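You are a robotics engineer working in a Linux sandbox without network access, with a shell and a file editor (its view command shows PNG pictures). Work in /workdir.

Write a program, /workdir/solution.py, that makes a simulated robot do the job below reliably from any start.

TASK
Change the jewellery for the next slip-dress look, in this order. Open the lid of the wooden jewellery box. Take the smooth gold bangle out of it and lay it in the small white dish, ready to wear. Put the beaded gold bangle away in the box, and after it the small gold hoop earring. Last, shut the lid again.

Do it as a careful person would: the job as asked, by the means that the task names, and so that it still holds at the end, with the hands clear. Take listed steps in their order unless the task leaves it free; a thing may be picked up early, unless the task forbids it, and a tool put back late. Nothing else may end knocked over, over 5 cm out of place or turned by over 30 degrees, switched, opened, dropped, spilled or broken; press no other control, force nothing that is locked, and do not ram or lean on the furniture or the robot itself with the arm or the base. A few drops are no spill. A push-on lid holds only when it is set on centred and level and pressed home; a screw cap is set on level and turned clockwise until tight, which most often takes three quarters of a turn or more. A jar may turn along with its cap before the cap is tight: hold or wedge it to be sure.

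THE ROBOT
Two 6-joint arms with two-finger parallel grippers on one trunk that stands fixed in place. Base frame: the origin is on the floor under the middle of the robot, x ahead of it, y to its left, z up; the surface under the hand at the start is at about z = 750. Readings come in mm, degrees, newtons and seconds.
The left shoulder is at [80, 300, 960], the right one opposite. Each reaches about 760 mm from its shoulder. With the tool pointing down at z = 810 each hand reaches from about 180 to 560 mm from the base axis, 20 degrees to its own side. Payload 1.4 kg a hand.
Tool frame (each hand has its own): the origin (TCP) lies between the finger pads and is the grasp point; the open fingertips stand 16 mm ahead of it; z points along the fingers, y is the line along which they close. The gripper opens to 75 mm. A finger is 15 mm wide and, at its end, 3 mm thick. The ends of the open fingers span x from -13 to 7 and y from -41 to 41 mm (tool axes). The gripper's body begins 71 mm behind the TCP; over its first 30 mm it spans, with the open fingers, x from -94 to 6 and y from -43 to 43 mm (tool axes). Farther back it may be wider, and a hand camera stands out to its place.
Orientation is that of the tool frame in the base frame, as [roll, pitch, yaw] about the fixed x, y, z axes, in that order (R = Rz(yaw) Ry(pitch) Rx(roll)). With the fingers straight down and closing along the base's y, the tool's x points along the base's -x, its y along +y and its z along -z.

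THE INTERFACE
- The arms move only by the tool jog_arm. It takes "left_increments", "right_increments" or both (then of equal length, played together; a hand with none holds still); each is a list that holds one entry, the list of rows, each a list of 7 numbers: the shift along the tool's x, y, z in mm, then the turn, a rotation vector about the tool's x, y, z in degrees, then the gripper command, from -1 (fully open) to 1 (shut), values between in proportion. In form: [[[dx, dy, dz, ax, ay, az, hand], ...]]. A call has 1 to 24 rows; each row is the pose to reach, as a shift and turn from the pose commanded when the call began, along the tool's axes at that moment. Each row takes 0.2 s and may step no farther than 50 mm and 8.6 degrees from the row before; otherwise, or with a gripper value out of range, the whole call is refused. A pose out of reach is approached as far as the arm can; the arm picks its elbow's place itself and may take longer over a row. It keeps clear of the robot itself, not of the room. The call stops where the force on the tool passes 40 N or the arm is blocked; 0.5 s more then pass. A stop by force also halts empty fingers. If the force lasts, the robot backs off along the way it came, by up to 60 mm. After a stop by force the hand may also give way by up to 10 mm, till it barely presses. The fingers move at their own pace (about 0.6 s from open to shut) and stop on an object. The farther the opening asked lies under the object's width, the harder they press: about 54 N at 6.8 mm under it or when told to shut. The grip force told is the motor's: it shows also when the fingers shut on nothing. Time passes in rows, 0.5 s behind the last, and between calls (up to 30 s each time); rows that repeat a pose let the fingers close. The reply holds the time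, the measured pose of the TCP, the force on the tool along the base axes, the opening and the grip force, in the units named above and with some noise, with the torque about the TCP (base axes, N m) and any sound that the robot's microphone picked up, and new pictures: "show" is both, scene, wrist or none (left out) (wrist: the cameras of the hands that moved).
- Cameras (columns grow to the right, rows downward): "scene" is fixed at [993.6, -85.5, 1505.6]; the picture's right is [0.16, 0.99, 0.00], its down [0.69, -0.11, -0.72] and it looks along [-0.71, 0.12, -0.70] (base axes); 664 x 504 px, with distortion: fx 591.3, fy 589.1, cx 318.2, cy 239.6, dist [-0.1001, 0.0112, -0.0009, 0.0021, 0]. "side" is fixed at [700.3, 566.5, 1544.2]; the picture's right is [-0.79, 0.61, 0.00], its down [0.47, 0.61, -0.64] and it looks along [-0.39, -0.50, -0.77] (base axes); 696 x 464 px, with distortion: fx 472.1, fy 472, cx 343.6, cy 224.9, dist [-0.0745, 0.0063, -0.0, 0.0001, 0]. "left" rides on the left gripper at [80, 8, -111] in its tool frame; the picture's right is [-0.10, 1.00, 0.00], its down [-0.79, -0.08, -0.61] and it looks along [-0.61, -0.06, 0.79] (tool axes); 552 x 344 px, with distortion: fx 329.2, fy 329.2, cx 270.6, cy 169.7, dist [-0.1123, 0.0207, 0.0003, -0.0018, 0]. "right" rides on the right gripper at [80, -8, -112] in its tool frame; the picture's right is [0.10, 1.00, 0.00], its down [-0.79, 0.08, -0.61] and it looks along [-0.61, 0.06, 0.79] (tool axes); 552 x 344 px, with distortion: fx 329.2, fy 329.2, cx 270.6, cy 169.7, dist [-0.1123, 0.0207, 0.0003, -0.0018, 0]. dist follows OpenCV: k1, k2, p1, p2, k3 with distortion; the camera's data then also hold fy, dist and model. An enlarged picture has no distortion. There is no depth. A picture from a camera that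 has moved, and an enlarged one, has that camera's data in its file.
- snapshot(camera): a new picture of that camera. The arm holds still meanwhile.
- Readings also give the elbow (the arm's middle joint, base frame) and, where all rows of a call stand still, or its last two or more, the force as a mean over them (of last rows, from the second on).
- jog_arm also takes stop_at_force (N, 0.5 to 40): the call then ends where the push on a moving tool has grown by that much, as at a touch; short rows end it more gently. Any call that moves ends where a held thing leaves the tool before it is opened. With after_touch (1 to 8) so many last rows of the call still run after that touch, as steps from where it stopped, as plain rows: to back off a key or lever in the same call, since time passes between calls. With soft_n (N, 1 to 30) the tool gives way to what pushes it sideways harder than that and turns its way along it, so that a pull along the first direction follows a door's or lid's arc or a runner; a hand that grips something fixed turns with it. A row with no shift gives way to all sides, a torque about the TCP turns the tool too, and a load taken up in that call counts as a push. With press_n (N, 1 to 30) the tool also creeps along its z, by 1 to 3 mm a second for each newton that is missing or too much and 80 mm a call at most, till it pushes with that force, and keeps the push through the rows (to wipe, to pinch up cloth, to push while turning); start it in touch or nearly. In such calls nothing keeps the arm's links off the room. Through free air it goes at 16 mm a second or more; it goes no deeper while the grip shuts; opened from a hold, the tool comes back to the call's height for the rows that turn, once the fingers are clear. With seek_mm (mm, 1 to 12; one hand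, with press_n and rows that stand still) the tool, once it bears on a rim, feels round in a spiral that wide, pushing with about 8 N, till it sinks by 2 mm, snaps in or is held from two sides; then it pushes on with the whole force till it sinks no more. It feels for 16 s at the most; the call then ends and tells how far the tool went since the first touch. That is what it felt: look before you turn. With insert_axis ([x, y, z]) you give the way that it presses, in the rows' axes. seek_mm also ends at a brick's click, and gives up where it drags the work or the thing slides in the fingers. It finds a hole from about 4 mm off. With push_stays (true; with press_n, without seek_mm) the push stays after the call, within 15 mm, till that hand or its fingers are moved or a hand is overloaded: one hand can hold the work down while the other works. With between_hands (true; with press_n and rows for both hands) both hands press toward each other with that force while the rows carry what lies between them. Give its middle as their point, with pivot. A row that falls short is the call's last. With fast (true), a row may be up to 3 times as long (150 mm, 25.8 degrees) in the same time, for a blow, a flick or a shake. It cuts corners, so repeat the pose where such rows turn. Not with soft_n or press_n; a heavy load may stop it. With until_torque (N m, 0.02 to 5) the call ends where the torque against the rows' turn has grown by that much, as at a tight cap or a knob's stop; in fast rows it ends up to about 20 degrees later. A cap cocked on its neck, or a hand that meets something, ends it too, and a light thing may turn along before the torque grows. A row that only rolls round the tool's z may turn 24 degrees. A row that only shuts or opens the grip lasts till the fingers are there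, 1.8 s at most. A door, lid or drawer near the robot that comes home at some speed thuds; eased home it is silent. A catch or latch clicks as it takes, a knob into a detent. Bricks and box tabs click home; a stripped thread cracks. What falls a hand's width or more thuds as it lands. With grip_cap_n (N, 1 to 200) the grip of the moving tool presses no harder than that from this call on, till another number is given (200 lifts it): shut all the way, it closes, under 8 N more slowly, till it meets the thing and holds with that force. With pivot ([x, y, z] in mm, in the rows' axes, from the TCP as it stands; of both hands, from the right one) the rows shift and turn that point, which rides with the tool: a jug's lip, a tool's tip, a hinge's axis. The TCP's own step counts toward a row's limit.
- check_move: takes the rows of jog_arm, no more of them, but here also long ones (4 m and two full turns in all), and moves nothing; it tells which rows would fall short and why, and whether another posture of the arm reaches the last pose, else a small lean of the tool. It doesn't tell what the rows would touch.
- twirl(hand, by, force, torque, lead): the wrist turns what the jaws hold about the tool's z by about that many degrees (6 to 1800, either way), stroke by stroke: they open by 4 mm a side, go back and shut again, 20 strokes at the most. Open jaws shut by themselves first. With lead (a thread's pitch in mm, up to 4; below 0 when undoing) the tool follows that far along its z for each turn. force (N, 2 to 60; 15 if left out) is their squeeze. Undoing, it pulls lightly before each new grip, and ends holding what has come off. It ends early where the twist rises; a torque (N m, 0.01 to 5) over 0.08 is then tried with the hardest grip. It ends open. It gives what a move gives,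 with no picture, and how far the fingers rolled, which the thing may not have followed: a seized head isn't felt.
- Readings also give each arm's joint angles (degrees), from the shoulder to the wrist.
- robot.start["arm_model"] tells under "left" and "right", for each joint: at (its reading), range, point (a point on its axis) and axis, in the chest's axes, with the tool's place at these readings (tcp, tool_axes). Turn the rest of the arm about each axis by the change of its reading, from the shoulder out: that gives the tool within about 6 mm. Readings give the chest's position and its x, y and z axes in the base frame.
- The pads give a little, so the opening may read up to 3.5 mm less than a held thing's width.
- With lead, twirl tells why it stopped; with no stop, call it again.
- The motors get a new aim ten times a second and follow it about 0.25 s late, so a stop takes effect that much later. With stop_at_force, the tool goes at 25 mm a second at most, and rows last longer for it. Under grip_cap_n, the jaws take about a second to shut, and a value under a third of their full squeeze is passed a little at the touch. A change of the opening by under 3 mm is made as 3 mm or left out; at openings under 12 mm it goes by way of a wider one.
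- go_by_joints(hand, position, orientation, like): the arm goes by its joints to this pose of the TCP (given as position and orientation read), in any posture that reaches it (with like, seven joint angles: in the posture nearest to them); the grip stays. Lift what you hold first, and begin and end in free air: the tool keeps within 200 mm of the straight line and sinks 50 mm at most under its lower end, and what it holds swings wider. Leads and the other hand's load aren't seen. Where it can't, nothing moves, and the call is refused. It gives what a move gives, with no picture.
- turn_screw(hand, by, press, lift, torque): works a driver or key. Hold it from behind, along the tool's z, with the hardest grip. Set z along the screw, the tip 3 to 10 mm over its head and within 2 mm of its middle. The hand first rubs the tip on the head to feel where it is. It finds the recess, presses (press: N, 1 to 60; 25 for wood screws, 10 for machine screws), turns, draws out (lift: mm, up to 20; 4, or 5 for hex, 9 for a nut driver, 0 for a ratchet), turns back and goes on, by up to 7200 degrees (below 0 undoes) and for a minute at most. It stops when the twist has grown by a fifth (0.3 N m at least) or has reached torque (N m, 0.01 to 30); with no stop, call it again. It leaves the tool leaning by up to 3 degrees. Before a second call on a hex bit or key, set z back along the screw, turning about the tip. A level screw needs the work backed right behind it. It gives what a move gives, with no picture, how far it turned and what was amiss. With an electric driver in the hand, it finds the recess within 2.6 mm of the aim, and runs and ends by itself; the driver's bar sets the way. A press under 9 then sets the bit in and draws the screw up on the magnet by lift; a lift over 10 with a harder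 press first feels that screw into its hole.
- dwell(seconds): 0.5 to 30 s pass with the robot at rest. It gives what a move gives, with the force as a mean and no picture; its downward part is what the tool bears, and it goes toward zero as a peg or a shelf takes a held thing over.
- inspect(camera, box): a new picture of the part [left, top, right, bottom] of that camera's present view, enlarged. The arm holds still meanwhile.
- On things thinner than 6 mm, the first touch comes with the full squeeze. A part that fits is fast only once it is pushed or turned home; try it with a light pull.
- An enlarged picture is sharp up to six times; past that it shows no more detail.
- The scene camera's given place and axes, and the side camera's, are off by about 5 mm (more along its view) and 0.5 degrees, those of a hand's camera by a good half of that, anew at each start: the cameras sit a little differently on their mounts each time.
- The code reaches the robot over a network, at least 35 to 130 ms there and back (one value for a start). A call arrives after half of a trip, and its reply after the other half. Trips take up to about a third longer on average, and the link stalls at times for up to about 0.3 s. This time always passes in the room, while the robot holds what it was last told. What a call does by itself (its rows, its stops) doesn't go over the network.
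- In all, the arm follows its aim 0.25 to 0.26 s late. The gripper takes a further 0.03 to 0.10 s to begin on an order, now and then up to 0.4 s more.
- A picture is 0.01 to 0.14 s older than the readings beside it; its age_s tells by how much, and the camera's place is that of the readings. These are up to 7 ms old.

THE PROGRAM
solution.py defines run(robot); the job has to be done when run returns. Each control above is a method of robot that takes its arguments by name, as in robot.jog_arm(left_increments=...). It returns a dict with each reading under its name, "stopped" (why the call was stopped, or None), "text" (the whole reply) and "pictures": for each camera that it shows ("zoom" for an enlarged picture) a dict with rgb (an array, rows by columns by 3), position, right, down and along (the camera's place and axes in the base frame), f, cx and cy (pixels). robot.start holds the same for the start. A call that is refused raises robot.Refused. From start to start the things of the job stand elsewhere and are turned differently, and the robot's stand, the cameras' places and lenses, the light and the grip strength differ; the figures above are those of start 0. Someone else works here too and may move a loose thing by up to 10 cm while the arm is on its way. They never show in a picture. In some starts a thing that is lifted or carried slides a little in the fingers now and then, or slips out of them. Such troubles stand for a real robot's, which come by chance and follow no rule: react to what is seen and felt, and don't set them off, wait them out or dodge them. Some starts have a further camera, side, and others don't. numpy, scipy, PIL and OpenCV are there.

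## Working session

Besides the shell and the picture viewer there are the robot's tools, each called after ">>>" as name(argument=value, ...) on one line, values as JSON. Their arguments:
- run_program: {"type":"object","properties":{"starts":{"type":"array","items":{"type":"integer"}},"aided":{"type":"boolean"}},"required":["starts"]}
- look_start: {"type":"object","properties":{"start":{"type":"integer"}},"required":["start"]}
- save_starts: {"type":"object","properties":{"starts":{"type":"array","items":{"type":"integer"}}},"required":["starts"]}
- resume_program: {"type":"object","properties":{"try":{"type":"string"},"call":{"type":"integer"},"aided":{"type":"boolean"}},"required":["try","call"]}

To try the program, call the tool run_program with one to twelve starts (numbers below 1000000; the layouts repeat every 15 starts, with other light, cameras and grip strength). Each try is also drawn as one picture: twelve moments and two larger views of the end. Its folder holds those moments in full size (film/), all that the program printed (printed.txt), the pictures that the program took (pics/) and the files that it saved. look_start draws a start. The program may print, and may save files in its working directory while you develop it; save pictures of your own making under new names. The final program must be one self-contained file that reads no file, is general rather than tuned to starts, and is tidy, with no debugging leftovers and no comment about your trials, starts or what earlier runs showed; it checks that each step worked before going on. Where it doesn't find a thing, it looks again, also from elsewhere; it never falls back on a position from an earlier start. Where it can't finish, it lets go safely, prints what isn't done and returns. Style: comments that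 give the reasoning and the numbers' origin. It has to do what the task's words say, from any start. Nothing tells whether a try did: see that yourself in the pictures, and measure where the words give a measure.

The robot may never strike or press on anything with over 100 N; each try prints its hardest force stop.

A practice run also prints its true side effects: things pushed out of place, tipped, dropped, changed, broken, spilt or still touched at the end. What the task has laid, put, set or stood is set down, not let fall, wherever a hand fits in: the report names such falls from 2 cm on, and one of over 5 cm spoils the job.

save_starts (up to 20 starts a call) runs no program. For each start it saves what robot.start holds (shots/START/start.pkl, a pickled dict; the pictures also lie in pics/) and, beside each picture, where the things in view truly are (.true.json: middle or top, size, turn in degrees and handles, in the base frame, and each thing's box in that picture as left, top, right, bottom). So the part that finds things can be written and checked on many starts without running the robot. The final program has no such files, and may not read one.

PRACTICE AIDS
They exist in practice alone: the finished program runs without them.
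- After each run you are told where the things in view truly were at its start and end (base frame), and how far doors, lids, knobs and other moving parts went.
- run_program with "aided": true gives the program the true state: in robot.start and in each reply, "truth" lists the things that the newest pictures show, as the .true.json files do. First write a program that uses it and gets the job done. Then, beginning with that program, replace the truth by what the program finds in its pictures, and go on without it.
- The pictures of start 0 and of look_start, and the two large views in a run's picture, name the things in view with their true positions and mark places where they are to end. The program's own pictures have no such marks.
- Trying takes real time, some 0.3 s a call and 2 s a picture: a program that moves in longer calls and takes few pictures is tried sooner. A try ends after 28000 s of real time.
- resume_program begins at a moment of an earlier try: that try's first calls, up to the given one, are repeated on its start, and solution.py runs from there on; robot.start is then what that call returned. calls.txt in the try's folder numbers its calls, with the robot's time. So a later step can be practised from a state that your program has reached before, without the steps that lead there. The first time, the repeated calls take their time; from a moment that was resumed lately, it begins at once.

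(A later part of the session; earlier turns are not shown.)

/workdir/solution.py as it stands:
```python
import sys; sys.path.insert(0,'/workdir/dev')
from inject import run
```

```bash
cd /workdir && cat dev/p4*.py
```

```text
# ---------------------------------------------------------------------------------------------
# One arm with its gripper and camera
# ---------------------------------------------------------------------------------------------

FULL_OPENING = 75.0
# A finger in the tool's axes, as the hand cameras show it: z, far edge x, thickness. The near
# edge runs straight at x = 6, so its end is the lowest point of a hand that leans forward.
FINGER = [(16, -4, 3), (-8, -23, 6), (-48, -55, 22), (-71, -94, 24)]
TIP = np.array([6.0, 0.0, 16.0])
TIP_MARK = (5.0, 1.5, 14.0)  # middle of a tip's last 40 square pixels: x, y past the pad, z
# Behind the fingers: the gripper's body, the wrist's two motors, the camera and its stalk.
HAND_PARTS = [((-94, -43, -101), (6, 43, -71)), ((-78, -34, -140), (-10, 34, -101)),
              ((-118, -45, -275), (-5, 45, -140)), ((62, -24, -130), (98, 24, -94)),
              ((-10, -12, -140), (62, 12, -112))]
# Friction leaves each joint behind its command, in the way it last moved. These degrees are two
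# thirds of that lag: making up for all of it would overshoot.
JOINT_LAG = np.array([0.07, 0.5, 0.47, 0.25, 0.2, 0.2])
# The joints give under the hand's weight: degrees for each mm that a degree would lower it.
SAG = np.array([0, 0.2, 0.2, 0.5, 0.3, 0])
# What calibration estimates, with the spread expected of each.
SPREAD = np.r_[15, 15, 5, 0.1,  # the box: x, y, yaw (these take up the first joint's zero), lid
               0.01, 2, 2, 2, 2, 3.5,  # zero errors of the joints
               np.full(12, 0.65),  # their errors that go with the sine and cosine of the angle
               4, 0.5, 0.5,  # height and two tilts of the arm's foot
               0.25, 0.25, 0.25,  # turn of the camera on its mount
               0.3]  # share by which the sag differs from SAG
BOX, LID, ZERO, SINE, COSINE, FOOT, MOUNT, SOFT = np.split(np.arange(len(SPREAD)),
                                                           [3, 4, 10, 16, 22, 25, 28])
PLAY = np.array([0.5, 0.5, 0.5, 0.12, 0.12, 0.12])  # left over in each single view: mm, degrees


def surface(low, high, spacing=14.0):
    """Points all over the faces of a block."""
    lines = [np.linspace(a, b, int((b - a) / spacing) + 2) for a, b in zip(low, high)]
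    points = np.stack(np.meshgrid(*lines), -1).reshape(-1, 3)
    return points[((points == low) | (points == high)).any(1)]


HAND_BODY = np.vstack([surface(low, high, 14 if high[2] > -140 else 22) for low, high in HAND_PARTS])


def hand_points(opening):
    """Points on the hand, close enough together that no wall of the box fits between them."""
    z = np.linspace(16, -71, 12)
    far, thick = (np.interp(-z, -np.array(FINGER)[:, 0], np.array(FINGER)[:, k]) for k in (1, 2))
    return np.vstack([HAND_BODY] + [np.c_[6 + s * (far - 6), sign * (opening / 2 + thick), z]
                                    for s in (0, 0.25, 0.5, 0.75, 1) for sign in (-1, 1)])


def tip_pixel(bright, guess):
    """Middle of the last 40 dark square pixels of a finger; a middle doesn't shift with blur."""
    u, v = np.round(guess).astype(int)
    window = bright[v - 30:v + 34, u - 36:u + 36]
    dark = window < (np.percentile(window, 4) + np.percentile(window, 75)) / 2
    labels = cv2.connectedComponents(dark.astype(np.uint8))[1]
    rows, columns = np.nonzero(labels == np.bincount(labels[-1], labels[-1] > 0).argmax())
    u, v = u - 36 + int(columns[rows <= rows.min() + 2].mean()), v - 30 + rows.min()
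    window = bright[v - 4:v + 10, u - 12:u + 13].astype(float)
    high, low = np.median(window[:3]), np.percentile(window, 4)
    cover = np.clip((high - window) / max(high - low, 1), 0, 1)
    cover[cover < 0.12] = 0
    per_row = cover.sum(1)
    cover *= np.clip((40 - np.cumsum(per_row) + per_row) / (per_row + 1e-6), 0, 1)[:, None]
    rows, columns = np.indices(cover.shape)
    total = cover.sum() + 1e-9
    return np.array([(cover * columns).sum() / total + u - 12, (cover * rows).sum() / total + v - 4])


class Held:
    """A ring in the fingers. pinch is a frame (in the tool's axes) on its wire, with y toward its
    middle and z up; taken_at is the pose at which the fingers shut."""

    def __init__(self, ring, pinch, taken_at):
        self.ring, self.pinch, self.taken_at = ring, pinch, taken_at
        self.frame = self.swung(np.zeros(3))

    def swung(self, rotvec):
        return self.pinch @ pose(R=turn(rotvec)) @ pose([0, self.ring.radius, 0])


class Hand:
    """Poses are true ones (readings corrected by the calibration) unless named as read."""

    def __init__(self, robot, side):
        self.robot, self.side = robot, side
        model = robot.start["arm_model"][side]
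        real = [i for i, axis in enumerate(model["axis"]) if np.linalg.norm(axis) > 0.5]
        chest = pose(robot.start["chest position"],
                     nearest_rotation(np.transpose(robot.start["chest axes"])))
        self.q0, self.limits = np.array(model["at"])[real], np.array(model["range"])[real]
        self.points = apply(chest, np.array(model["point"])[real])
        self.axes = np.array(model["axis"])[real] @ chest[:3, :3].T
        self.axes /= np.linalg.norm(self.axes, axis=1, keepdims=True)
        self.tool0 = chest @ pose(model["tcp"], nearest_rotation(np.transpose(model["tool_axes"])))
        self.weighs_at = apply(self.tool0, [-40, 0, -120])  # about the middle of the hand
        self.state, self.covariance = np.zeros(len(SPREAD)), np.diag(SPREAD ** 2.0)
        self.state[BOX] = (2000, 0, 0)  # not seen yet: in nobody's way
        self.q, self.way, self.grip = self.q0, np.zeros(6), -1.0
        self.held = None
        self.note(robot.start)
        self.home = pose([-60, 0, 40]) @ self.read
        self.mount = inv(self.read) @ View(robot.start["pictures"][side]).T
        self.mount_shift = np.zeros(3)

    # --- kinematics

    def chain(self, q):
        """The motion of the last link from its place at the start, and the joints' axes."""
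        T, points, axes = np.eye(4), [], []
        for point, axis, angle in zip(self.points, self.axes, q - self.q0):
            points.append(apply(T, point))
            axes.append(T[:3, :3] @ axis)
            T = T @ about(point, axis * angle)
        return T, np.array(points), np.array(axes)

    def forward(self, q):
        return self.chain(q)[0] @ self.tool0

    def solve(self, T, q):
        """Joint angles for a pose as read, and the error left (mm; a degree counts as 3 mm)."""
        weight = np.array([1, 1, 1, 3, 3, 3.0])
        for _ in range(20):
            now, points, axes = self.chain(q)
            now = now @ self.tool0
            error = gap(now, T) * weight
            if np.abs(error).max() < 0.02:
                break
            J = np.hstack([np.radians(np.cross(axes, now[:3, 3] - points)), axes]).T * weight[:, None]
            step = np.linalg.solve(J.T @ J + 0.02 * np.eye(6), J.T @ error)
            q = np.clip(q + step * min(1, 25 / np.abs(step).max()), *self.limits.T)
        return q, np.linalg.norm(error)

    def misreading(self, q, state):
        """True joint angles less their readings."""
        T, points, axes = self.chain(q)
        lift = np.radians(np.cross(axes, apply(T, self.weighs_at) - points))[:, 2]
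        return (state[ZERO] + state[SINE] * np.sin(np.radians(q))
                + state[COSINE] * np.cos(np.radians(q)) - (1 + state[SOFT]) * SAG * lift)

    def foot(self, state):
        height, roll, pitch = state[FOOT]
        return about(self.points[0], [roll, pitch, 0], UP * height)

    def true_pose(self, q, state):
        return self.foot(state) @ self.forward(q + self.misreading(q, state))

    def joints_for(self, T, q):
        """Joint readings, near q, at which the tool truly stands at T, and the error left."""
        true, error = self.solve(inv(self.foot(self.state)) @ T, q)
        q = true - self.misreading(true, self.state)
        return true - self.misreading(q, self.state), error

    def reaches(self, *poses, elbow=26):
        """In reach with room to spare: a nearly straight elbow follows its commands badly."""
        q = self.q0
        for T in poses:
            q, error = self.joints_for(T, q)
            spare = np.minimum(q - self.limits[:, 0], self.limits[:, 1] - q)
            if error > 0.5 or (spare < [4, 4, elbow, 4, 4, 4]).any():
                return False
        return True

    @property
    def pose(self):
        return self.true_pose(self.q, self.state)

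    def bearing(self, point):
        """Direction from the arm's foot to a point, in degrees."""
        d = np.asarray(point)[:2] - self.points[0, :2]
        return np.degrees(np.arctan2(d[1], d[0]))

    # --- the box, as this arm has measured it

    @property
    def box(self):
        return box_frame(*self.state[BOX])

    @property
    def lid(self):
        return float(np.clip(self.state[LID[0]], 0, LID_OPEN))

    @property
    def obstacles(self):
        return box_obstacles(self.box, self.lid)

    def doubt_box(self, shift, yaw, lid):
        """Allow for the box and its lid having moved by about this much."""
        self.covariance[:4, :4] += np.diag(np.square([shift, shift, yaw, lid]))

    def room(self, *poses, opening=None):
        """How far the hand and its load stay from the box at these poses."""
        body = hand_points(self.opening if opening is None else opening)
        if self.held:
            body = np.vstack([body, ring_points(self.held.ring, self.held.frame)])
        return clearance(self.obstacles, np.vstack([apply(T, body) for T in poses]))

    # --- motion

    def note(self, reply):
        angles = reply[self.side + "_orientation"]
        self.read = pose(reply[self.side + "_position"],
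                         Rotation.from_euler("xyz", angles, degrees=True).as_matrix())
        self.q = self.solve(self.read, self.q)[0]
        self.opening, self.stopped = reply[self.side + "_opening"], reply.get("stopped")

    def jog(self, rows, **options):
        rows = [[float(v) for v in row] + [float(self.grip)] for row in rows]
        self.note(self.robot.jog_arm(**{self.side + "_increments": [rows]}, **options))
        if self.held and self.opening < 0.6 * self.held.ring.wire:
            log("SLIP", self.stopped, self.opening, self.pose[:3, 3], TRUTH(self.held.ring))  # DEV
            self.held, self.stopped = None, "the ring has slipped out"
        if self.stopped:
            log("STOP", self.stopped, self.opening, self.pose[:3, 3])  # DEV
            self.way = np.zeros(6)
            raise Setback("the %s arm was stopped: %s" % (self.side, self.stopped))

    def move(self, *poses, step=30.0):
        """Go straight from pose to pose, at most step mm a row. Each joint is commanded ahead by
        its friction lag, so that it comes to rest on target."""
        path, last, q = [], self.pose, self.q
        for T in poses:
            d, ahead = gap(last, T), self.joints_for(T, q)[0]
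            # Joints trail unequally, so fast ones would bend the path: 6 degrees a row at most.
            turned = max(np.linalg.norm(d[3:]), np.abs(ahead - q).max())
            n = int(max(np.linalg.norm(d[:3]) / step, turned / 6.0)) + 1
            path += [between(last, T, (i + 1) / n) for i in range(n)]
            last, q = T, ahead
        while path:
            q, rows = self.q, [np.zeros(6)]
            commanded = inv(self.forward(q + JOINT_LAG * self.way))
            while path and len(rows) < 24:
                ahead = self.joints_for(path[0], q)[0]
                way = np.clip(self.way + (ahead - q) / 0.15, -1, 1)
                row = gap(np.eye(4), commanded @ self.forward(ahead + JOINT_LAG * way))
                d = row - rows[-1]
                part = max(np.linalg.norm(d[:3]) / 48, np.linalg.norm(d[3:]) / 8.2)  # row limits
                if part > 1:
                    rows.append(rows[-1] + d / part)
                else:
                    rows.append(row)
                    q, self.way = ahead, way
                    path.pop(0)
            self.jog(rows[1:] + rows[-1:])

    def settle(self, T, step=20.0):
        """Move to T and correct; friction allows no better than about 2 mm."""
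        for _ in range(3):
            self.move(T, step=step)
            if np.linalg.norm(gap(self.pose, T)[:3]) < 2.0:
                break

    def is_free(self, A, B, margin):
        steps = np.linspace(0, 1, int(np.linalg.norm(gap(A, B)) / 12) + 2)
        return self.room(*[between(A, B, s) for s in steps]) >= margin

    def ways_out(self, T, margin):
        """Poses above T, drawn back toward the arm's foot or leaning more, each with a cost."""
        ways = [(0, T)]
        for rise, back, lean in product((0, 35, 80, 130, 180), (0, 50, 120), (0, 20)):
            out = pose(rise * UP - back * heading(self.bearing(T[:3, 3]))) @ T
            out = out @ pose(R=turn([0, -lean, 0]))
            # Nearer than x = 230 the hand would be under the robot's shoulders.
            if out[0, 3] > 230 and self.reaches(out, elbow=12) and self.is_free(T, out, margin):
                ways.append((rise + back / 2 + lean + 1, out))
        return ways

    def travel(self, T):
        """Go to T by a low way that keeps off the box. Both ends are above the flat things on the
        table, and no part of the way is lower."""
        here, step = self.pose, 22.0 if self.held else 30.0
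        margin = min(15, self.room(here) - 1, self.room(T) - 1)
        if self.is_free(here, T, margin):
            return self.move(T, step=step)
        for margin in (margin, min(margin, 6) - 2):
            pairs = product(self.ways_out(here, margin), self.ways_out(T, margin))
            for (first, A), (last, B) in sorted(pairs, key=lambda pair: pair[0][0] + pair[1][0]):
                if self.is_free(A, B, margin):
                    log("   way", first, last, margin)  # DEV
                    return self.move(*[P for cost, P in ((first, A), (last, B)) if cost], T, step=step)
        raise Setback("the %s arm finds no free way" % self.side)

    def set_fingers(self, opening, force=200, rows=3):
        self.grip = 1 - 2 * opening / FULL_OPENING
        self.jog(np.zeros((rows, 6)), grip_cap_n=force)
        return self.opening

    # --- the hand's camera

    def camera_pose(self, q, state):
        """The mount's turn is taken about the fingertips, whose place in the picture is known."""
        return (self.true_pose(q, state)
                @ about([TIP_MARK[0], 0, TIP_MARK[2]], state[MOUNT], self.mount_shift) @ self.mount)

    def place_view(self, view):
        """Give a picture its calibrated camera, and mark what the hand and a ring hide."""
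        view.T, view.blocks = self.camera_pose(view.q, self.state), self.obstacles
        tool = self.true_pose(view.q, self.state)
        view.hidden = view.outline(apply(tool, corners((-94, -75, -75), (7, 75, -55))))
        for sign in (-1, 1):
            for pair in zip(FINGER, FINGER[1:]):
                points = [(x, sign * (view.opening / 2 + y), z) for z, far, thick in pair
                          for x in (6, far) for y in (0, thick)]
                view.hidden |= view.outline(apply(tool, points), grow=3)
        if view.ring is not None:
            view.hidden |= view.outline(view.ring, grow=6)
        return view

    def look(self):
        view = View(self.robot.snapshot(camera=self.side)["pictures"][self.side])
        view.q = self.solve(view.T @ inv(self.mount), self.q)[0]
        view.opening, view.ring = self.opening, None
        return self.place_view(view)

    def see_held(self, view):
        """Measure how the ring sits in the fingers: it swivels and tips as they shut."""
        held, tool, view.blocks = self.held, self.true_pose(view.q, self.state), []
        swings = np.array(list(product(range(-18, 19, 3), range(-36, 37, 4), range(-30, 31, 3))))
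        scores = ring_scores(view, held.ring, np.array([tool @ held.swung(s) for s in swings]))
        # Drooping looks much like swivelling but is rarer; near ties are averaged.
        weights = np.exp((scores - (swings[:, 0] / 100) ** 2) / 0.02)
        held.frame = held.swung(weights @ swings / weights.sum())
        log("  in hand %.2f" % scores.max(), weights @ swings / weights.sum())  # DEV
        view.ring = ring_points(held.ring, tool @ held.frame)
        self.place_view(view)

    def aim(self, target, R, distance, above=10.0):
        """A pose that shows the target so many degrees above the picture's middle, which is
        clear of the fingers."""
        ray = self.mount[:3, :3] @ turn([above, 0, 0]) @ UP
        return tool_at(target, R, self.mount[:3, 3] + distance * ray)

    def find_mount(self, views):
        """Where the camera truly sits, from where it sees the two fingertips. The fingers stay
        put while the background changes, so the brightest of all pictures shows them cleanly."""
        bright = np.max([view.rgb.max(-1) for view in views], 0)
        view, half = views[0], views[0].opening / 2 + TIP_MARK[1]
        tips = np.array([[TIP_MARK[0], sign * half, TIP_MARK[2]] for sign in (-1, 1)])
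        rays = view.rays([tip_pixel(bright, p) for p in view.project(tips, self.mount)], self.mount)
        across = [np.eye(3) - np.outer(d, d) / (d @ d) for d in rays]
        place = np.linalg.solve(sum(across), across[0] @ tips[0] + across[1] @ tips[1])
        shift = place - self.mount[:3, 3]
        if np.linalg.norm(across[0] @ (place - tips[0])) < 1.5 and np.linalg.norm(shift) < 16:
            self.mount_shift = shift

    def fit_box(self, view, start, reaches, both):
        """Fit box, lid and calibration to the box's outline in one view, from a first guess at
        box and lid: a step of a Kalman filter. Gives the share of the outline that agrees (with
        both, that of box or lid, whichever is worse), the new state and its covariance."""
        n = len(self.state)

        def camera(x):  # in the box's frame; the last six numbers are this view's own play
            T = self.camera_pose(view.q, x[:n])
            return inv(box_frame(*x[BOX])) @ about(T[:3, 3], x[n + 3:], x[n:n + 3]) @ T

        prior = np.r_[self.state, np.zeros(6)]
        stiffness = np.linalg.inv(block_diag(self.covariance, np.diag(PLAY ** 2)))
        x = np.r_[start, prior[4:]]
        for reach in reaches:
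            angle = x[LID[0]]
            points, swings, pixels, normals, found, counts = box_edges(view, camera(x), angle, reach)
            if found.sum() < 25:
                return 0.0, None, None

            def misfit(x):
                swung = apply(lid_swing(x[LID[0]] - angle), points)
                seen = view.project(np.where(swings[:, None], swung, points), camera(x))
                return ((seen - pixels) * normals).sum(1) / (normals ** 2).sum(1)

            J = np.transpose([misfit(x + 0.01 * e) for e in np.eye(n + 6)] - misfit(x)) / 0.01
            for _ in range(3):
                r = misfit(x)
                # Neighbouring points err alike, so each counts as if it were 1.5 steps unsure.
                weight = found / (1 + (r / (reach / 4)) ** 2) / 1.5 ** 2
                H = stiffness + J.T @ (J * weight[:, None])
                x = x - np.linalg.solve(H, J.T @ (weight * r) + stiffness @ (x - prior))
        agrees = found & (np.abs(misfit(x)) < 1.2)
        parts = (swings, ~swings) if both else (swings | ~swings,)
        share = min(np.average(agrees[p], weights=counts[p]) for p in parts if p.sum() >= 12)
        view.fit = (share, len(agrees), swings.sum(), x[n:], pixels, agrees)  # DEV
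        return share, x[:n], np.linalg.inv(H)[:n, :n]

    def see_box(self, view, lids=()):
        """Bring box, lid and calibration up to date from a view; False if it doesn't show the box.
        lids: other angles to try where the lid isn't as expected."""
        share, state, covariance = self.fit_box(view, self.state[:4], (9, 6, 4, 3, 3), len(lids))
        if share < 0.7:
            # Perhaps it isn't where it was: search for it, with no trust in the old place.
            trust = self.covariance.copy()
            self.doubt_box(60, 20, 30 if len(lids) else 0)
            spots = [(*spot_box(view, lid, self.state[BOX]), lid) for lid in (self.lid, *lids)]
            for place, match, lid in sorted(spots, key=lambda spot: -spot[1])[:2]:
                other = self.fit_box(view, np.r_[place, lid], (12, 8, 5, 3, 3), len(lids))
                if other[0] > share + 0.12:
                    share, state, covariance = other
            self.covariance = trust
        if share < 0.55:
            return False
        self.state, self.covariance = state, covariance
        self.place_view(view)
        return True
```

```bash
cd /workdir && sed -n 1,340p dev/p5*.py
```

```text
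# ---------------------------------------------------------------------------------------------
# The job
# ---------------------------------------------------------------------------------------------

DISH = "dish"
# The point of the lid's tab that is gripped (box frame). The fingertips reach 11 mm past it, which
# leaves them 4 mm from the lid.
TAB = np.array([-75.0, 0.0, 54.0])
TAB_WIDTH = 30.0
PADS = np.array([1.0, 0.0, 11.0])  # the middle of the pads' last 10 mm (tool frame)
# A ring is taken by its wall, one finger inside: the bangles are too wide for the gripper. side
# is +1 or -1: the way along the tool's y from the grip to the ring's middle.
Grasp = namedtuple("Grasp", "hand yaw lean bank side")


def opening_for(ring):
    """9 mm of air on each side of the wire covers the errors of sight and motion."""
    return 2 * ring.wire + 18


def outward(grasp):
    """The way from the ring's middle to the gripped wall."""
    return heading(grasp.yaw - 90 * grasp.side)


def flat_on(ring, lean):
    """Whether all of a finger's 15 mm end gets down to the middle of the wire. If not, only its
    corner pinches, and a thin wire may spring out."""
    return 15 * np.sin(np.radians(lean)) < 1.25 * ring.wire


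def grasp_pose(ring, middle, grasp):
    """The fingertips level with the ring's underside, their pinch abreast of its middle."""
    back = 7.0 if flat_on(ring, grasp.lean) else 3.0
    tip = middle + ring.radius * outward(grasp) - back * heading(grasp.yaw) - ring.wire * UP
    return tool_at(tip, attitude(grasp.yaw, grasp.lean, grasp.bank), TIP)


def is_steep(find):
    """Propped up by more than the dish's rim or another ring would do."""
    return np.linalg.norm(find.tilt) > 28


def in_box(hand, point, margin=0.0):
    return (np.abs(apply(inv(hand.box), point)[:2]) < INSIDE - margin).all()


def apart(a, b):
    return np.linalg.norm(a[:2] - b[:2])


def hover_over(hand, T):
    """Straight above a pose, with the fingertips over the box's rim or 40 mm over the table."""
    tip = apply(T, TIP)
    return raised(T, max(0, TABLE + (BOX_RIM + 22 if in_box(hand, tip) else 40) - tip[2]))


def cross_rays(sights, height):
    """The point nearest to the lines of sight (eye, point, error in mm), about at a height."""
    A = np.outer(UP, UP) / 3.0 ** 2  # the calibration knows heights to about 3 mm
    b = A @ UP * height
    for eye, point, error in sights:
        d = point - eye
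        across = (np.eye(3) - np.outer(d, d) / (d @ d)) / error ** 2
        A, b = A + across, b + across @ eye
    return np.linalg.solve(A, b)


class Job:
    def __init__(self, robot):
        self.robot = robot
        self.hands = [Hand(robot, side) for side in ("left", "right")]
        self.cameras = [name for name in ("scene", "side") if name in robot.start["pictures"]]
        self.busy = None  # the hand that is out over the table
        self.known = {}  # where each thing was last seen

    # --- sharing the table between the arms

    def use(self, hand):
        """One arm works at a time; the other waits at home."""
        if self.busy not in (None, hand):
            self.busy.travel(self.busy.home)
        self.busy = hand
        return hand

    def nearest_first(self, point):
        return sorted(self.hands, key=lambda hand: apart(hand.points[0], point))

    def preferring(self, hand, point):
        return sorted(self.nearest_first(point), key=lambda each: each is not hand)

    def see_box(self, hand, view, lids=()):
        """Measure the box again; it is light and slides. The other arm learns of the change."""
        before = hand.state[:4].copy()
        hand.doubt_box(2, 1, 2)
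        seen = hand.see_box(view, lids)
        log("   box", seen, hand.state[:4], hand.state[:4] - before, getattr(view, "fit", [0])[:3], TRUTH("jewellery box lid")["now"])  # DEV
        for other in self.hands:
            if other is not hand:
                other.state[:4] += hand.state[:4] - before
                other.doubt_box(2, 1, 2)
        return seen

    def fixed_views(self):
        self.use(None)
        for name in self.cameras:
            yield View(self.robot.snapshot(camera=name)["pictures"][name])

    def go_and_look(self, hand, target, distance, yaws, leans, bank=0.0, above=10.0, see=()):
        """Look at a point from the first attitude that is in reach and clear of the box, and from
        which the box hides none of the points in see. None if there is no such attitude."""
        for lean, yaw, farther in product(leans, yaws, (0, 40, 80)):
            T = hand.aim(target, attitude(yaw, lean, bank), distance + farther, above)
            eye = (T @ hand.mount)[:3, 3]
            if apply(T, TIP)[2] < TABLE + 55 or hand.room(T) < 18:
                continue
            if len(see) and (first_hit(hand.obstacles, eye, see - eye) < 1).mean() > 0.15:
                continue
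            if hand.reaches(T):
                self.use(hand).travel(T)
                return hand.look()
        return None

    # --- the box and its lid

    def box_views(self):
        """Pictures that may show the box: the fixed cameras', then the hands' from high up."""
        yield from self.fixed_views()
        for hand in self.hands:
            target = np.array([470, 0.2 * hand.points[0, 1], TABLE])
            view = self.go_and_look(hand, target, 420, [hand.bearing(target)], range(0, 40, 5))
            if view:
                yield view

    def find_box(self):
        for view in self.box_views():
            place, match = spot_box(view, 0)
            if match > 1.3:
                return place
        raise Trouble("the box is nowhere to be seen")

    def calibrate(self, hand):
        """The readings are off by millimetres and degrees, far too much for an earring. The shut
        box has a known size and stands on the table, so views of it from several sides calibrate
        the arm, and place the box as that arm has to reach it."""
        inward = -np.sign(hand.points[0, 1])
        for swing in (0, -15, 15):
            target = apply(hand.box, [0, 0, 30])
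            views = [self.go_and_look(hand, target, distance,
                                      [hand.bearing(target) + inward * yaw + swing],
                                      range(lean, lean + 30, 4), inward * bank)
                     for yaw, lean, bank, distance in [(0, 0, 0, 330), (35, -10, 0, 300),
                                                       (30, 15, 12, 300), (-30, 10, -12, 290),
                                                       (-45, -5, 8, 320), (-10, 30, 0, 290)]]
            views = [view for view in views if view]
            if views:
                hand.find_mount(views)
            good = sum(hand.see_box(hand.place_view(view)) for view in views)
            log("cal", hand.side, good, hand.mount_shift, hand.state[:10], ["%.2f" % v.fit[0] for v in views if hasattr(v, "fit")])  # DEV
            if good >= 3:
                return
            hand.state[BOX] = self.find_box()
            hand.doubt_box(15, 5, 0)
        raise Trouble("the %s hand's camera doesn't make out the box" % hand.side)

    def get_ready(self):
        first, second = self.hands
        first.state[BOX] = second.state[BOX] = self.find_box()
        self.calibrate(first)
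        second.state[BOX] = first.state[BOX]
        self.calibrate(second)
        # The arms' errors explain up to 40 mm between their measures; more, and it was moved.
        if apart(first.state, second.state) > 40:
            first.state[BOX] = second.state[BOX]
            first.doubt_box(20, 5, 0)

    def measure_lid(self, hand):
        """The lid's angle, from a slanting view that shows it against the table."""
        inward = -np.sign(hand.points[0, 1])
        for slant, distance in [(45, 350), (20, 400), (65, 380), (0, 460), (35, 480), (45, 350)]:
            before = hand.state[BOX]
            view = self.go_and_look(hand, apply(hand.box, [10, 0, 55]), distance,
                                    [before[2] + inward * slant], range(0, 40, 5), above=4)
            hand.doubt_box(0, 0, 5)
            if view and self.see_box(hand, view, lids=range(0, 106, 15)):
                if apart(hand.state, before) < 10:
                    return hand.lid
                hand.doubt_box(8, 3, 0)  # it has been moved: a second view makes sure
        raise Trouble("the box is out of sight")

    def tab_pose(self, hand, angle, lean, clear=False):
        """The pose that grips the tab, or that is drawn back clear of it."""
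        return tool_at(apply(hand.box @ lid_swing(angle), TAB), attitude(hand.state[2], lean),
                       PADS + 34 * clear * UP)

    def swing_lid(self, hand, goal, lean, wary):
        """Pinch the tab by its sides and lead it round the hinge. The tab turns between the pads,
        so the hand keeps its attitude; leaning forward keeps its body off the open lid."""
        self.use(hand).set_fingers(TAB_WIDTH + 25)
        hand.travel(self.tab_pose(hand, hand.lid, lean, clear=True))
        before = hand.state[:4].copy()
        seen = self.see_box(hand, hand.look())
        if (wary and not seen) or np.abs(hand.state[:4] - before).max() > 10:
            raise Setback("the box isn't seen where it was")
        try:
            T = self.tab_pose(hand, hand.lid, lean)
            hand.settle(T, step=10)
            # 10 N holds the light lid and still lets the tab turn.
            width = hand.set_fingers(0, force=10, rows=8)
            log("tab", width, gap(T, hand.pose))  # DEV
            # A grip that is off by more would jam the lid and drag the box along.
            if abs(width - TAB_WIDTH) < 4 and np.hypot(*gap(T, hand.pose)[[0, 2]]) < 5.5:
                # The last degrees go in small rows, so that the lid comes home without a thud,
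                # and one degree too far, which the soft arm turns into a light push.
                ease = goal + np.sign(hand.lid - goal) * np.array([8, 5, 3, 1.5, 0.5, 0, -1])
                arc = np.linspace(hand.lid, ease[0], int(abs(hand.lid - goal) / 5) + 2)[1:]
                hand.move(*[self.tab_pose(hand, a, lean) for a in np.r_[arc, ease]], step=14)
        finally:
            # However far the hand got, that is about where the lid is now.
            x, _, z = apply(inv(hand.box) @ hand.pose, PADS) - HINGE
            tab = TAB - HINGE
            for each in self.hands:
                each.state[LID] = np.degrees(np.arctan2(z, -x) - np.arctan2(tab[2], -tab[0]))
            log("swung", hand.opening, hand.state[LID])  # DEV
            hand.set_fingers(TAB_WIDTH + 25)
            hand.move(self.tab_pose(hand, hand.lid, lean, clear=True), step=12)

    def set_lid(self, goal):
        """Open or shut the lid, and see that it is."""
        for attempt in range(6):
            hands = self.nearest_first(self.hands[0].box[:3, 3])
            hand, lean = next(((hand, lean) for hand in hands for lean in (38, 44, 32, 50)
                               if hand.reaches(*[self.tab_pose(hand, angle, lean, clear) for angle
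                                                 in (0, 50, LID_OPEN) for clear in (0, 1)])),
                              (None, None))
            if hand is None:
                raise Trouble("the lid's tab is out of reach")
            try:
                if attempt or not goal:
                    self.free_hand()
                    # Open: past upright, out of the hand's way. Shut: as near as can be seen.
                    if abs(self.measure_lid(hand) - goal) < (10 if goal else 1.2):
                        return
                # The close view is the poorer one: its failing only counts every other time.
                self.swing_lid(hand, goal, lean, wary=attempt % 2 == 0)
            except Setback as setback:
                log("SETBACK", setback)  # DEV
                print("Trying again:", setback)
        raise Trouble("the lid doesn't follow")

    # --- finding the dish and the rings

    def rest_height(self, hand, thing, point):
        if thing is DISH:
            return TABLE + DISH_RIM
        in_dish = DISH in self.known and apart(self.known[DISH].at, point) < 25
        return TABLE + thing.wire + (BOX_FLOOR if in_box(hand, point) else 6 if in_dish else 0)

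    def matches(self, hand, view, thing, near, half):
        """The places within half mm of a point where a view shows the thing, the best first."""
        avoid = []
        for _ in range(2):
            at = near
            for reach, step in [(half, 3.0 if thing is DISH else 2.0), (6, 0.6)]:
                at = np.r_[at[:2], self.rest_height(hand, thing, at)]
                find = (match_dish(view, at, reach, step, avoid) if thing is DISH else
                        match_ring(view, thing, pose(at), reach, step, avoid))
                at = find.at
            flat, close = find, thing is not DISH and np.linalg.norm(at - view.T[:3, 3]) < 500
            if close:
                find = match_leaning(view, thing, flat)
            log("   match", thing[0], find.at, "%.2f %.2f" % (find.score, find.seen), find.yaw, find.tilt[:2], thing in (SMOOTH, BEADED) and "%.1f" % ripple(view, ring_frame(thing, find)))  # DEV
            # Clutter scores up to 0.35 as a dish and 0.15 as a ring; the things, 0.5 or more.
            enough = 0.38 if thing is DISH else 0.22
            if find.score < enough + 0.08 or find.score * find.seen < enough:
                break
            avoid.append(at)
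            # The bangles are nearly of a size. From close by, beads ripple by 9 per cent or more,
            # and a smooth wire by 5 at most.
            if not close or thing is EARRING or (thing is BEADED) == any(
                    ripple(view, ring_frame(thing, each)) > 7 for each in (flat, find)):
                yield find
        if thing is not DISH and np.linalg.norm(hand.box[:3, 3] - view.T[:3, 3]) < 500:
            find = match_propped(view, thing, hand.box)
            log("   propped", find.at, "%.2f" % find.score, find.tilt[:2])  # DEV
            # The box's edges score up to 0.3, and the beads up to 0.45 as an earring seen edge on.
            if find.score > (0.5 if thing is EARRING else 0.36):
                yield find

    def guesses(self, thing):
        """Places worth a close look: the last known, then what the fixed cameras show, then the
        inside of the box, then what the hands' cameras show as they go over the table."""
        if thing in self.known:
            yield self.known[thing].at
        hand = self.hands[0]
        others = [find.at for other, find in self.known.items() if other not in (thing, DISH)]
        for view in self.fixed_views():
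            view.blocks = hand.obstacles
            finds = [find for y in (-220, 220) for find in
                     self.matches(hand, view, thing, np.array([450, y, TABLE]), 260)]
            finds.sort(key=lambda find: any(apart(find.at, at) < 40 for at in others) - find.score)
            yield from (find.at for find in finds)
        if thing is not DISH:
            yield apply(hand.box, [0, 0, BOX_FLOOR])
        for y, x in product((150, 330, -150, -330, 0), (360, 540)):
            target = np.array([x, y, TABLE])
            hand = self.nearest_first(target)[0]
            view = self.go_and_look(hand, target, 400, [hand.bearing(target)], range(-10, 40, 5))
            if view:
                yield from (find.at for find in self.matches(hand, view, thing, target, 240))

    def close_view(self, hand, thing, at, failed):
        """See a thing from as nearly above as the arm can: an error in height matters least. Each
        look that has failed turns the next one to another side."""
        yaws = hand.bearing(at) + np.roll([0, 25, -25, 50, -50], -failed)
        outline = at + SPOKES * (DISH_AXES[1] if thing is DISH else thing.radius)
        view = (self.go_and_look(hand, at, 300 if in_box(hand, at) else 270, yaws,
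                                 range(-12, 40, 6), see=outline)
                or self.go_and_look(hand, at, 300, yaws, range(-12, 52, 6)))
        if view and in_box(hand, at):
            self.see_box(hand, view)
        return view

    def find(self, thing, hand=None):
        """Gives the hand that has seen the thing from close by, and its view. The hand that is
        named looks if it can, else the nearer one."""
        for failed, guess in enumerate(self.guesses(thing)):
            for _ in range(3):
                hands = self.preferring(hand, guess)
                guess = np.r_[guess[:2], self.rest_height(hands[0], thing, guess)]
                for seer in hands:
                    view = self.close_view(seer, thing, guess, failed)
                    if view:
                        break
                find = view and next(self.matches(seer, view, thing, guess, 150), None)
                if not find:
                    break
                self.known[thing] = find
```

```bash
cd /workdir && sed -n 341,670p dev/p5*.py
```

```text
                if apart(find.at, guess) < 35:
                    return seer, view
                guess = find.at
        raise Trouble("the %s is nowhere to be seen" % (thing if thing is DISH else thing.name))

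    # --- choosing a grip

    def goal(self, hand, ring):
        """Where the ring's middle is to be when the fingers open."""
        if ring is SMOOTH:  # 5 mm over the dish's sloping bottom, which the outer finger clears
            return np.r_[self.known[DISH].at[:2], TABLE + 11 + ring.wire]
        # Side by side, each toward the arm that brings it.
        x, y = (-3, 25) if ring is BEADED else (-10, -44)
        return apply(hand.box, [x, y, BOX_FLOOR + ring.wire])

    def awkward(self, ring, middle, grasp):
        """How awkward it is to have the ring at middle in this grip; inf if too tight."""
        hand, T = grasp.hand, grasp_pose(ring, middle, grasp)
        room = hand.room(T, between(T, hover_over(hand, T), 0.5), hover_over(hand, T),
                         opening=opening_for(ring))
        if room < 5 or apply(T, HAND_BODY)[:, 2].min() < TABLE + 15:
            return np.inf
        return abs(grasp.yaw - hand.bearing(middle)) / 20 + 60 / min(room, 30)

    def best_yaw(self, ring, middle, grasp, extra=lambda grasp: 0):
        """The grip at its least awkward yaw that is in reach, and its cost; or (None, inf)."""
        hand = grasp.hand
        grasps = [grasp._replace(yaw=hand.bearing(middle) + yaw) for yaw in range(-75, 76, 15)]
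        costs = [self.awkward(ring, middle, each) + extra(each) for each in grasps]
        for i in np.argsort(costs):
            T = grasp_pose(ring, middle, grasps[i])
            if costs[i] < np.inf and hand.reaches(T, hover_over(hand, T)):
                return grasps[i], costs[i]
        return None, np.inf

    def delivery(self, ring, goal, grasp):
        """The same grip as it is best turned at the goal, and its cost. More lean keeps the hand
        off the lid but tips the ring, whose edge may come down 6 mm early at most."""
        most = int(np.degrees(np.arcsin(6 / ring.radius)))
        options = [self.best_yaw(ring, goal, grasp._replace(lean=grasp.lean + more),
                                 lambda grasp, more=more: more / 5) for more in range(0, most + 1, 5)]
        return min(options, key=lambda option: option[1])

    def neighbours(self, ring):
        return [(find.at, DISH_AXES[0] if thing is DISH else thing.radius + thing.wire)
                for thing, find in self.known.items() if thing is not ring]

    def plan(self, hand, ring, find, goal, missed=(), banks=(0, 9, -9, 18, -18)):
        """A grip that serves both ends, and its cost; (None, inf) if this arm can't do both.
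        Small leans pinch best; a bank lifts one fingertip, so it is only for passing the lid."""
        def extra(grasp):
            out = outward(grasp)
            if ring is EARRING and out @ heading(find.yaw) > np.cos(np.radians(75)):
                return np.inf  # too near its gap
            finger = find.at + out * (ring.radius + opening_for(ring) / 2 + 2)
            return (sum(6 for at, size in self.neighbours(ring) if apart(at, finger) < size + 6)
                    + sum(3 for way in missed if out @ way > 0.8)
                    + np.linalg.norm(find.tilt) - out @ find.tilt)  # by its low end, if it leans

        options = [(None, np.inf)]
        for bank, lean, side in product(banks, range(0, 46, 5), (-1, 1)):
            grasp, cost = self.best_yaw(ring, find.at, Grasp(hand, 0, lean, bank, side), extra)
            if grasp:
                cost += self.delivery(ring, goal, grasp)[1] + lean / 8 + abs(bank) / 3
                if ring is EARRING and not flat_on(ring, lean):
                    cost += 6 if lean < 25 else 3  # worst where the end's far part rides the wire
                if cost < np.inf:
                    options.append((grasp, cost))
            if sum(cost < 20 for _, cost in options) > 5 or len(options) > 16:
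                break
        log("plan", hand.side, ring.name, [("%.1f" % c, round(g.yaw), *g[2:]) for g, c in options[1:]])  # DEV
        return min(options, key=lambda option: option[1])

    def is_handy(self, ring, find, limit):
        """Whether an arm can take the ring from there to its goal, the lid being open, at less
        than this cost. In the open a grip costs about 10; at full stretch, about 18."""
        for hand in self.nearest_first(find.at):
            lid, hand.state[LID] = hand.lid, LID_OPEN
            cost = self.plan(hand, ring, find, self.goal(hand, ring), banks=[0])[1]
            hand.state[LID] = lid
            if cost < limit:
                return True
        return False

    def stopover(self, seer, view, ring, missed):
        """A grip, and a bare spot on the table at which the ring is handy: one close by, but
        rather within 420 mm of an arm's foot, where the fingers can stand upright."""
        find, views = self.known[ring], [view, *self.fixed_views()]
        spots = [np.r_[(find.at + distance * way)[:2], TABLE + ring.wire]
                 for distance, way in product((60, 110, 170, 240, 320), SPOKES[::3])]
        spots.sort(key=lambda spot: apart(spot, find.at) + 2 * max(
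            420, min(apart(spot, hand.points[0]) for hand in self.hands)))
        for spot in spots:
            if (not in_box(seer, spot, -ring.radius - 35)
                    and all(apart(at, spot) > size + ring.radius + 25
                            for at, size in self.neighbours(ring))
                    and any(is_bare(each, spot, ring.radius + 25, find.at) for each in views)
                    and self.is_handy(ring, Find(spot, yaw=find.yaw), 16)):
                for hand in self.preferring(seer, find.at):
                    grasp = self.plan(hand, ring, find, spot, missed)[0]
                    if grasp:
                        return grasp, spot
        return None, None

    def choose(self, seer, view, ring, missed):
        """A grip, and None or, where neither arm can go all the way, a stopover."""
        find, plans = self.known[ring], []
        for hand in self.preferring(seer, find.at):
            plans.append(self.plan(hand, ring, find, self.goal(hand, ring), missed))
            if plans[0][1] < 25:
                break
        grasp = min(plans, key=lambda plan: plan[1])[0]
        return (grasp, None) if grasp else self.stopover(seer, view, ring, missed)

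    # --- moving a ring

    def pick(self, ring, grasp, eye):
        """True if the ring, last seen from eye, is lifted."""
        hand, middle = grasp.hand, self.known[ring].at
        self.use(hand).set_fingers(opening_for(ring))
        hover = hover_over(hand, grasp_pose(ring, middle, grasp))
        hand.travel(pose(-20 * heading(grasp.yaw)) @ hover)
        # A last look shows that it is still there, and crossing the two looks gives its height.
        view, frame = hand.look(), ring_frame(ring, self.known[ring])
        find, centre = match_ring(view, ring, frame, 14, 0.6), frame[:3, 3]
        log("  hover", find.at - centre, "%.2f %.2f" % (find.score, find.seen))  # DEV
        tells = find.seen > 0.35 and not is_steep(self.known[ring])
        if tells and find.score < 0.17:
            raise Setback("the %s isn't where it was" % ring.name)
        if tells and find.score > 0.45:
            sights = [(eye, centre, 1.5), (view.T[:3, 3], find.at, 0.7)]
            middle = middle + cross_rays(sights, centre[2]) - centre
        T = grasp_pose(ring, middle, grasp)
        hand.move(hover_over(hand, T))
        hand.settle(raised(T, 2 * ring.wire + 8))
        # The arm is soft: aiming 6 mm too low lays the fingertips on the surface with about 2 N.
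        hand.move(raised(T, -6), step=6)
        if grasp.bank:  # the lower fingertip rises as the fingers close: follow it down
            hand.set_fingers(13)
            hand.move(raised(T, -3), step=6)
        log("  down", middle - self.known[ring].at, gap(T, hand.pose), TRUTH(ring))  # DEV
        width = hand.set_fingers(0, force=20, rows=7)
        log("  width", width, gap(T, hand.pose), TRUTH(ring))  # DEV
        if not 0.8 * ring.wire < width < 3.2 * ring.wire:  # nothing, or more than the one wire
            return False
        # The pads squeeze the wire about 1.5 mm toward their ends.
        pinch = pose(middle + ring.radius * outward(grasp) - 1.5 * UP,
                     turn([0, 0, grasp.yaw + 90 - 90 * grasp.side]))
        hand.held = Held(ring, inv(T) @ pinch, T)
        hand.move(raised(T, 10), hover_over(hand, T), step=12)
        log("  lifted", hand.opening, TRUTH(ring))  # DEV
        return True

    def see_goal(self, ring, grasp, wary):
        """The dish or the box may have been moved meanwhile: look, keeping the ring low. The ring
        spoils the view, so a failure to see the place only counts if wary."""
        hand = grasp.hand
        for farther in (0, 80, 30):
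            goal = self.goal(hand, ring)
            there = self.delivery(ring, goal, grasp)[0] or grasp
            target, distance = (goal, 230) if ring is SMOOTH else (apply(hand.box, [0, 0, 25]), 280)
            view = self.go_and_look(hand, target, distance + farther, [there.yaw, hand.bearing(goal)],
                                    range(there.lean, there.lean + 31, 5), there.bank, above=13)
            if view is None:
                continue
            hand.see_held(view)
            if ring is SMOOTH:
                seen = next(self.matches(hand, view, DISH, goal, 150), None)
                self.known[DISH] = seen or self.known[DISH]
            else:
                seen = self.see_box(hand, view)
            if seen and apart(self.goal(hand, ring), goal) < 15:
                return
        if wary:
            raise Setback("the place for the %s isn't where it was" % ring.name)

    def lay_down(self, hand, T):
        """Lower the ring to a pose and let go of it."""
        ring, frame = hand.held.ring, hand.held.frame
        hand.travel(hover_over(hand, T))
        hand.settle(hover_over(hand, T))
        hand.move(raised(T, 10), step=14)
        if hand.pose[2, 3] > T[2, 3] + 22:
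            raise Setback("something is in the way of the %s" % ring.name)
        hand.settle(T, step=6)
        log("  placed", gap(T, hand.pose), hand.opening, TRUTH(ring))  # DEV
        hand.held = None
        self.known[ring] = Find((T @ frame)[:3, 3])
        hand.set_fingers(max(hand.opening + 7, 13))
        hand.move(raised(T, 12), hover_over(hand, T), step=12)
        log("  released", TRUTH(ring))  # DEV

    def place(self, ring, grasp, goal):
        hand = grasp.hand
        grasp = self.delivery(ring, goal, grasp)[0]
        if grasp is None:
            raise Setback("the place for the %s is out of reach" % ring.name)
        T = grasp_pose(ring, goal, grasp)
        self.lay_down(hand, pose((goal - (T @ hand.held.frame)[:3, 3]) * [1, 1, 0]) @ T)

    def free_hand(self):
        """Leave the working hand open and off the table; what it holds goes back where it was."""
        hand = self.busy
        if hand is None:
            return
        if hand.held:
            hand.move(hover_over(hand, hand.pose), step=12)
            self.lay_down(hand, hand.held.taken_at)
        if hover_over(hand, hand.pose)[2, 3] > hand.pose[2, 3] + 8:
            hand.set_fingers(hand.opening + 12)
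            hand.move(hover_over(hand, hand.pose), step=12)
        if hand.grip > -1:
            hand.set_fingers(FULL_OPENING)

    def off_place(self, hand, view, ring):
        """How many mm too far out the ring lies; 0 or less if it is in its place."""
        at = self.known[ring].at
        if ring is not EARRING and is_steep(self.known[ring]):
            return np.inf
        if ring is not SMOOTH:
            return (np.abs(apply(inv(hand.box), at)[:2]) + ring.radius - INSIDE).max() - 2
        if in_box(hand, at):
            return np.inf
        view.ring = ring_points(ring, ring_frame(ring, self.known[ring]))
        dish = next(self.matches(hand, hand.place_view(view), DISH, at, 30), None)
        if dish:
            self.known[DISH] = dish
        else:
            self.find(DISH, hand)
        # The dish's rim is 11 to 18 mm from the outside of a bangle in its middle.
        return apart(at, self.known[DISH].at) - 13

    def put(self, ring):
        """Bring a ring to its place and see it lie there. One that slips out, or isn't where it
        was, is looked for and taken again."""
        missed, lifts, laid, hand = [], 0, False, None
        unsure = True  # of where the dish or the box stands
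        for _ in range(9):
            try:
                self.free_hand()
                if ring is SMOOTH and unsure:
                    hand = self.find(DISH)[0]
                    self.known.setdefault(ring, Find(apply(hand.box, [0, 0, BOX_FLOOR])))
                elif unsure and lifts:
                    self.measure_lid(hand)
                unsure = False
                seer, view = self.find(ring, hand)
                off = self.off_place(seer, view, ring)
                log("off", off)  # DEV
                if laid and off <= 0:
                    return
                # One that has fallen into its place or lies a little aside is set down anew, but
                # left in peace where it can't be gripped.
                grasp, spot = self.choose(seer, view, ring, missed)
                if off < 7 and (grasp is None or len(missed) >= 2):
                    return
                if grasp is None:
                    raise Trouble("neither hand can take the %s" % ring.name)
                hand, laid = grasp.hand, False
                if hand is seer:  # otherwise that arm has to see it for itself first
                    missed.append(outward(grasp))
                    if self.pick(ring, grasp, view.T[:3, 3]):
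                        missed, lifts = [], lifts + 1
                        if spot is None:
                            self.see_goal(ring, grasp, wary=lifts % 2 == 1)
                        self.place(ring, grasp, self.goal(hand, ring) if spot is None else spot)
                        laid = True
            except Setback as setback:
                log("SETBACK", setback)  # DEV
                print("Trying again:", setback)
                unsure = bool(self.busy and self.busy.held)
        raise Trouble("the %s won't go into its place" % ring.name)

    def make_room(self):
        """The open lid would shield a ring that lies close beside it: move that one off first."""
        for ring in (EARRING, BEADED):
            missed, hand = [], None
            for _ in range(5):
                try:
                    self.free_hand()
                    seer, view = self.find(ring, hand)
                    if self.is_handy(ring, self.known[ring], 22):
                        break
                    self.find(DISH)
                    grasp, spot = self.stopover(seer, view, ring, missed)
                    if grasp is None:
                        break
                    hand = grasp.hand
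                    if hand is seer:
                        missed.append(outward(grasp))
                        if self.pick(ring, grasp, view.T[:3, 3]):
                            self.place(ring, grasp, spot)
                except Setback as setback:
                    log("SETBACK", setback)  # DEV
                    print("Trying again:", setback)
        self.free_hand()

    def finish(self):
        """Empty the hands and take them home; a slip on the way needs a second go."""
        for _ in range(3):
            try:
                self.free_hand()
                return self.use(None)
            except (Trouble, self.robot.Refused) as trouble:
                print("Not home yet:", trouble)


def run(robot):
    job = Job(robot)
    steps = [("find the box", job.get_ready),
             ("find the jewellery", job.make_room),
             ("open the lid", lambda: job.set_lid(LID_OPEN)),
             ("lay the smooth bangle in the dish", lambda: job.put(SMOOTH)),
             ("put the beaded bangle in the box", lambda: job.put(BEADED)),
             ("put the earring in the box", lambda: job.put(EARRING)),
             ("shut the lid", lambda: job.set_lid(0))]
    for done, (_, step) in enumerate(steps):
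        try:
            step()
        except (Trouble, robot.Refused) as trouble:
            log("TROUBLE", trouble)  # DEV
            print("Not done, as %s: %s." % (trouble, "; ".join(name for name, _ in steps[done:])))
            break
    job.finish()
```

```bash
cd /workdir && cat dev/inject.py dev/inj.sh dev/build.sh; ls runs | tail -12
```

```text
"""Dev only: fakes slips (fingers opened behind the program's back) and moved things (belief shifted)."""
import sys,json,os; sys.path.insert(0,'/workdir/dev')
import prog,dbg
from prog import *
RINGS={'s':SMOOTH,'b':BEADED,'e':EARRING,'d':DISH}
def run(robot):
    Q=json.load(open('/workdir/dev/queue.json'));ev=Q.pop(0);json.dump(Q,open('/workdir/dev/queue.json','w'))
    log('SCENARIO',ev) if False else None
    robot=dbg.Log(robot);J=[None];log('SCENARIO',ev)
    init=Job.__init__
    def init2(s,r): init(s,r);J[0]=s
    Job.__init__=init2
    count={}
    def act(e):
        job=J[0];log('INJECT',e)
        if e['do']=='box':
            h=job.hands[0];B=h.box
            ins=[k for k,f in job.known.items() if k is not DISH and in_box(h,f.at)]
            for h in job.hands: h.state[BOX]+=e['by']
            for k in ins: job.known[k]=job.known[k]._replace(at=apply(job.hands[0].box@inv(B),job.known[k].at))
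        elif e['do']=='dropat':   # box frame (or dish offset), height of the ring's middle
            h=job.busy;busy[0]=True
            c=job.known[DISH].at*[1,1,0]+np.add(e['at'],[0,0,TABLE]) if e.get('dish') else apply(h.box,e['at'])
            g=job.delivery(h.held.ring,c,last[0])[0] or last[0];T=grasp_pose(h.held.ring,c,g);T=pose(c-(T@h.held.frame)[:3,3])@T
            h.travel(raised(T,25));h.settle(T);raw(**{h.side+'_increments':[[[0]*6+[0.3]]*4]});raw(**{h.side+'_increments':[[[0,0,-25,0,0,0,0.3]]*3+[[0,0,-25,0,0,0,1]]*6]});busy[0]=False
            h.jog(np.zeros((1,6)))
        elif e['do']=='lid':
            for h in job.hands: h.state[LID]=e['by']
        elif e['do'] in RINGS:
            k=RINGS[e['do']];job.known[k]=job.known[k]._replace(at=job.known[k].at+np.r_[e['by'],0])
        elif e['do']=='carry':   # really move a ring, then forget it
            k=RINGS[e['ring']];old=dict(job.known);busy[0]=True;job.free_hand()
            seer,view=job.find(k);f=job.known[k];spot=np.r_[e['to'],TABLE+k.wire]
            lid=seer.lid
            g=job.plan(seer,k,f,spot)[0];assert g and job.pick(k,g,view.T[:3,3]);job.place(k,g,spot);job.free_hand();job.known=old;busy[0]=False
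        elif e['do']=='push':    # really push something along a line, then forget it
            busy[0]=True;job.free_hand();a,b=np.r_[e['from'],TABLE+e['z']],np.r_[e['to'],TABLE+e['z']]
            h=job.use(job.nearest_first(a)[0]);h.set_fingers(e.get('open',30))
            yaw=e.get('yaw',h.bearing(a))
            R=next(attitude(yaw,l) for l in range(e.get('lean',0),50,5) if h.reaches(*[raised(tool_at(p,attitude(yaw,l),TIP),z) for p in(a,b) for z in(0,70)]))
            A,B=tool_at(a,R,TIP),tool_at(b,R,TIP);h.travel(raised(A,70));h.move(A,B,step=8);C=between(B,A,.3);h.move(C,raised(C,70),step=15);h.set_fingers(75);h.move(raised(h.home,30));busy[0]=False
    busy=[False];last=[None]
    def hook(name):
        f=getattr(Job,name)
        def g(s,*a,**k):
            key=name
            for x in a:
                if isinstance(x,Grasp): last[0]=x
                if isinstance(x,Ring): key+=':'+x.name[0]
            if busy[0]: return f(s,*a,**k)
            count[key]=n=count.get(key,0)+1
            for e in ev:
                if e.get('before')==key and e.get('n',1)==n: act(e)
            r=f(s,*a,**k)
            for e in ev:
                if e.get('after')==key and e.get('n',1)==n: act(e)
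            return r
        setattr(Job,name,g)
    for n in('get_ready','make_room','set_lid','swing_lid','put','pick','see_goal','place','choose'): hook(n)
    raw=robot.r.jog_arm
    def jog(**k):
        job=J[0];h=job.busy
        if h and h.held and not busy[0]:
            key='held:'+h.held.ring.name[0];count[key]=n=count.get(key,0)+1
            for e in ev:
                if e.get('drop')==key[-1] and e['n']==n:
                    rows=k[h.side+'_increments'][0];i=min(int(e.get('at',.5)*len(rows)),len(rows)-1);log('INJECT',e)
                    rows=rows[:i+1]+[rows[i][:6]+[0.4]]*3;raw(**{h.side+'_increments':[rows]})
                    k={h.side+'_increments':[[[0]*6+[1]]*6]}
        o=raw(**k);robot.L.append(('jog_arm',k,o));robot.last=o;return o
    robot.jog_arm=jog
    try: prog.run(robot)
    finally: robot.save()
sh /workdir/dev/build.sh
printf "import sys; sys.path.insert(0,'/workdir/dev')\nfrom inject import run\n" > /workdir/solution.py
cd /workdir/dev; (echo "from dbg import log, TRUTH, HELD"; cat p[0-9]_*.py) > prog.py
cat > /workdir/solution.py <<'F'
import sys; sys.path.insert(0,'/workdir/dev')
import prog, dbg
def run(robot):
    robot=dbg.Log(robot)
    try: prog.run(robot)
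    finally: robot.save()
F
023_start95
024_start79
024_start95
025_start30
026_start30
027_start33
027_start34
027_start35
027_start36
027_start38
027_start39
028_start39
```

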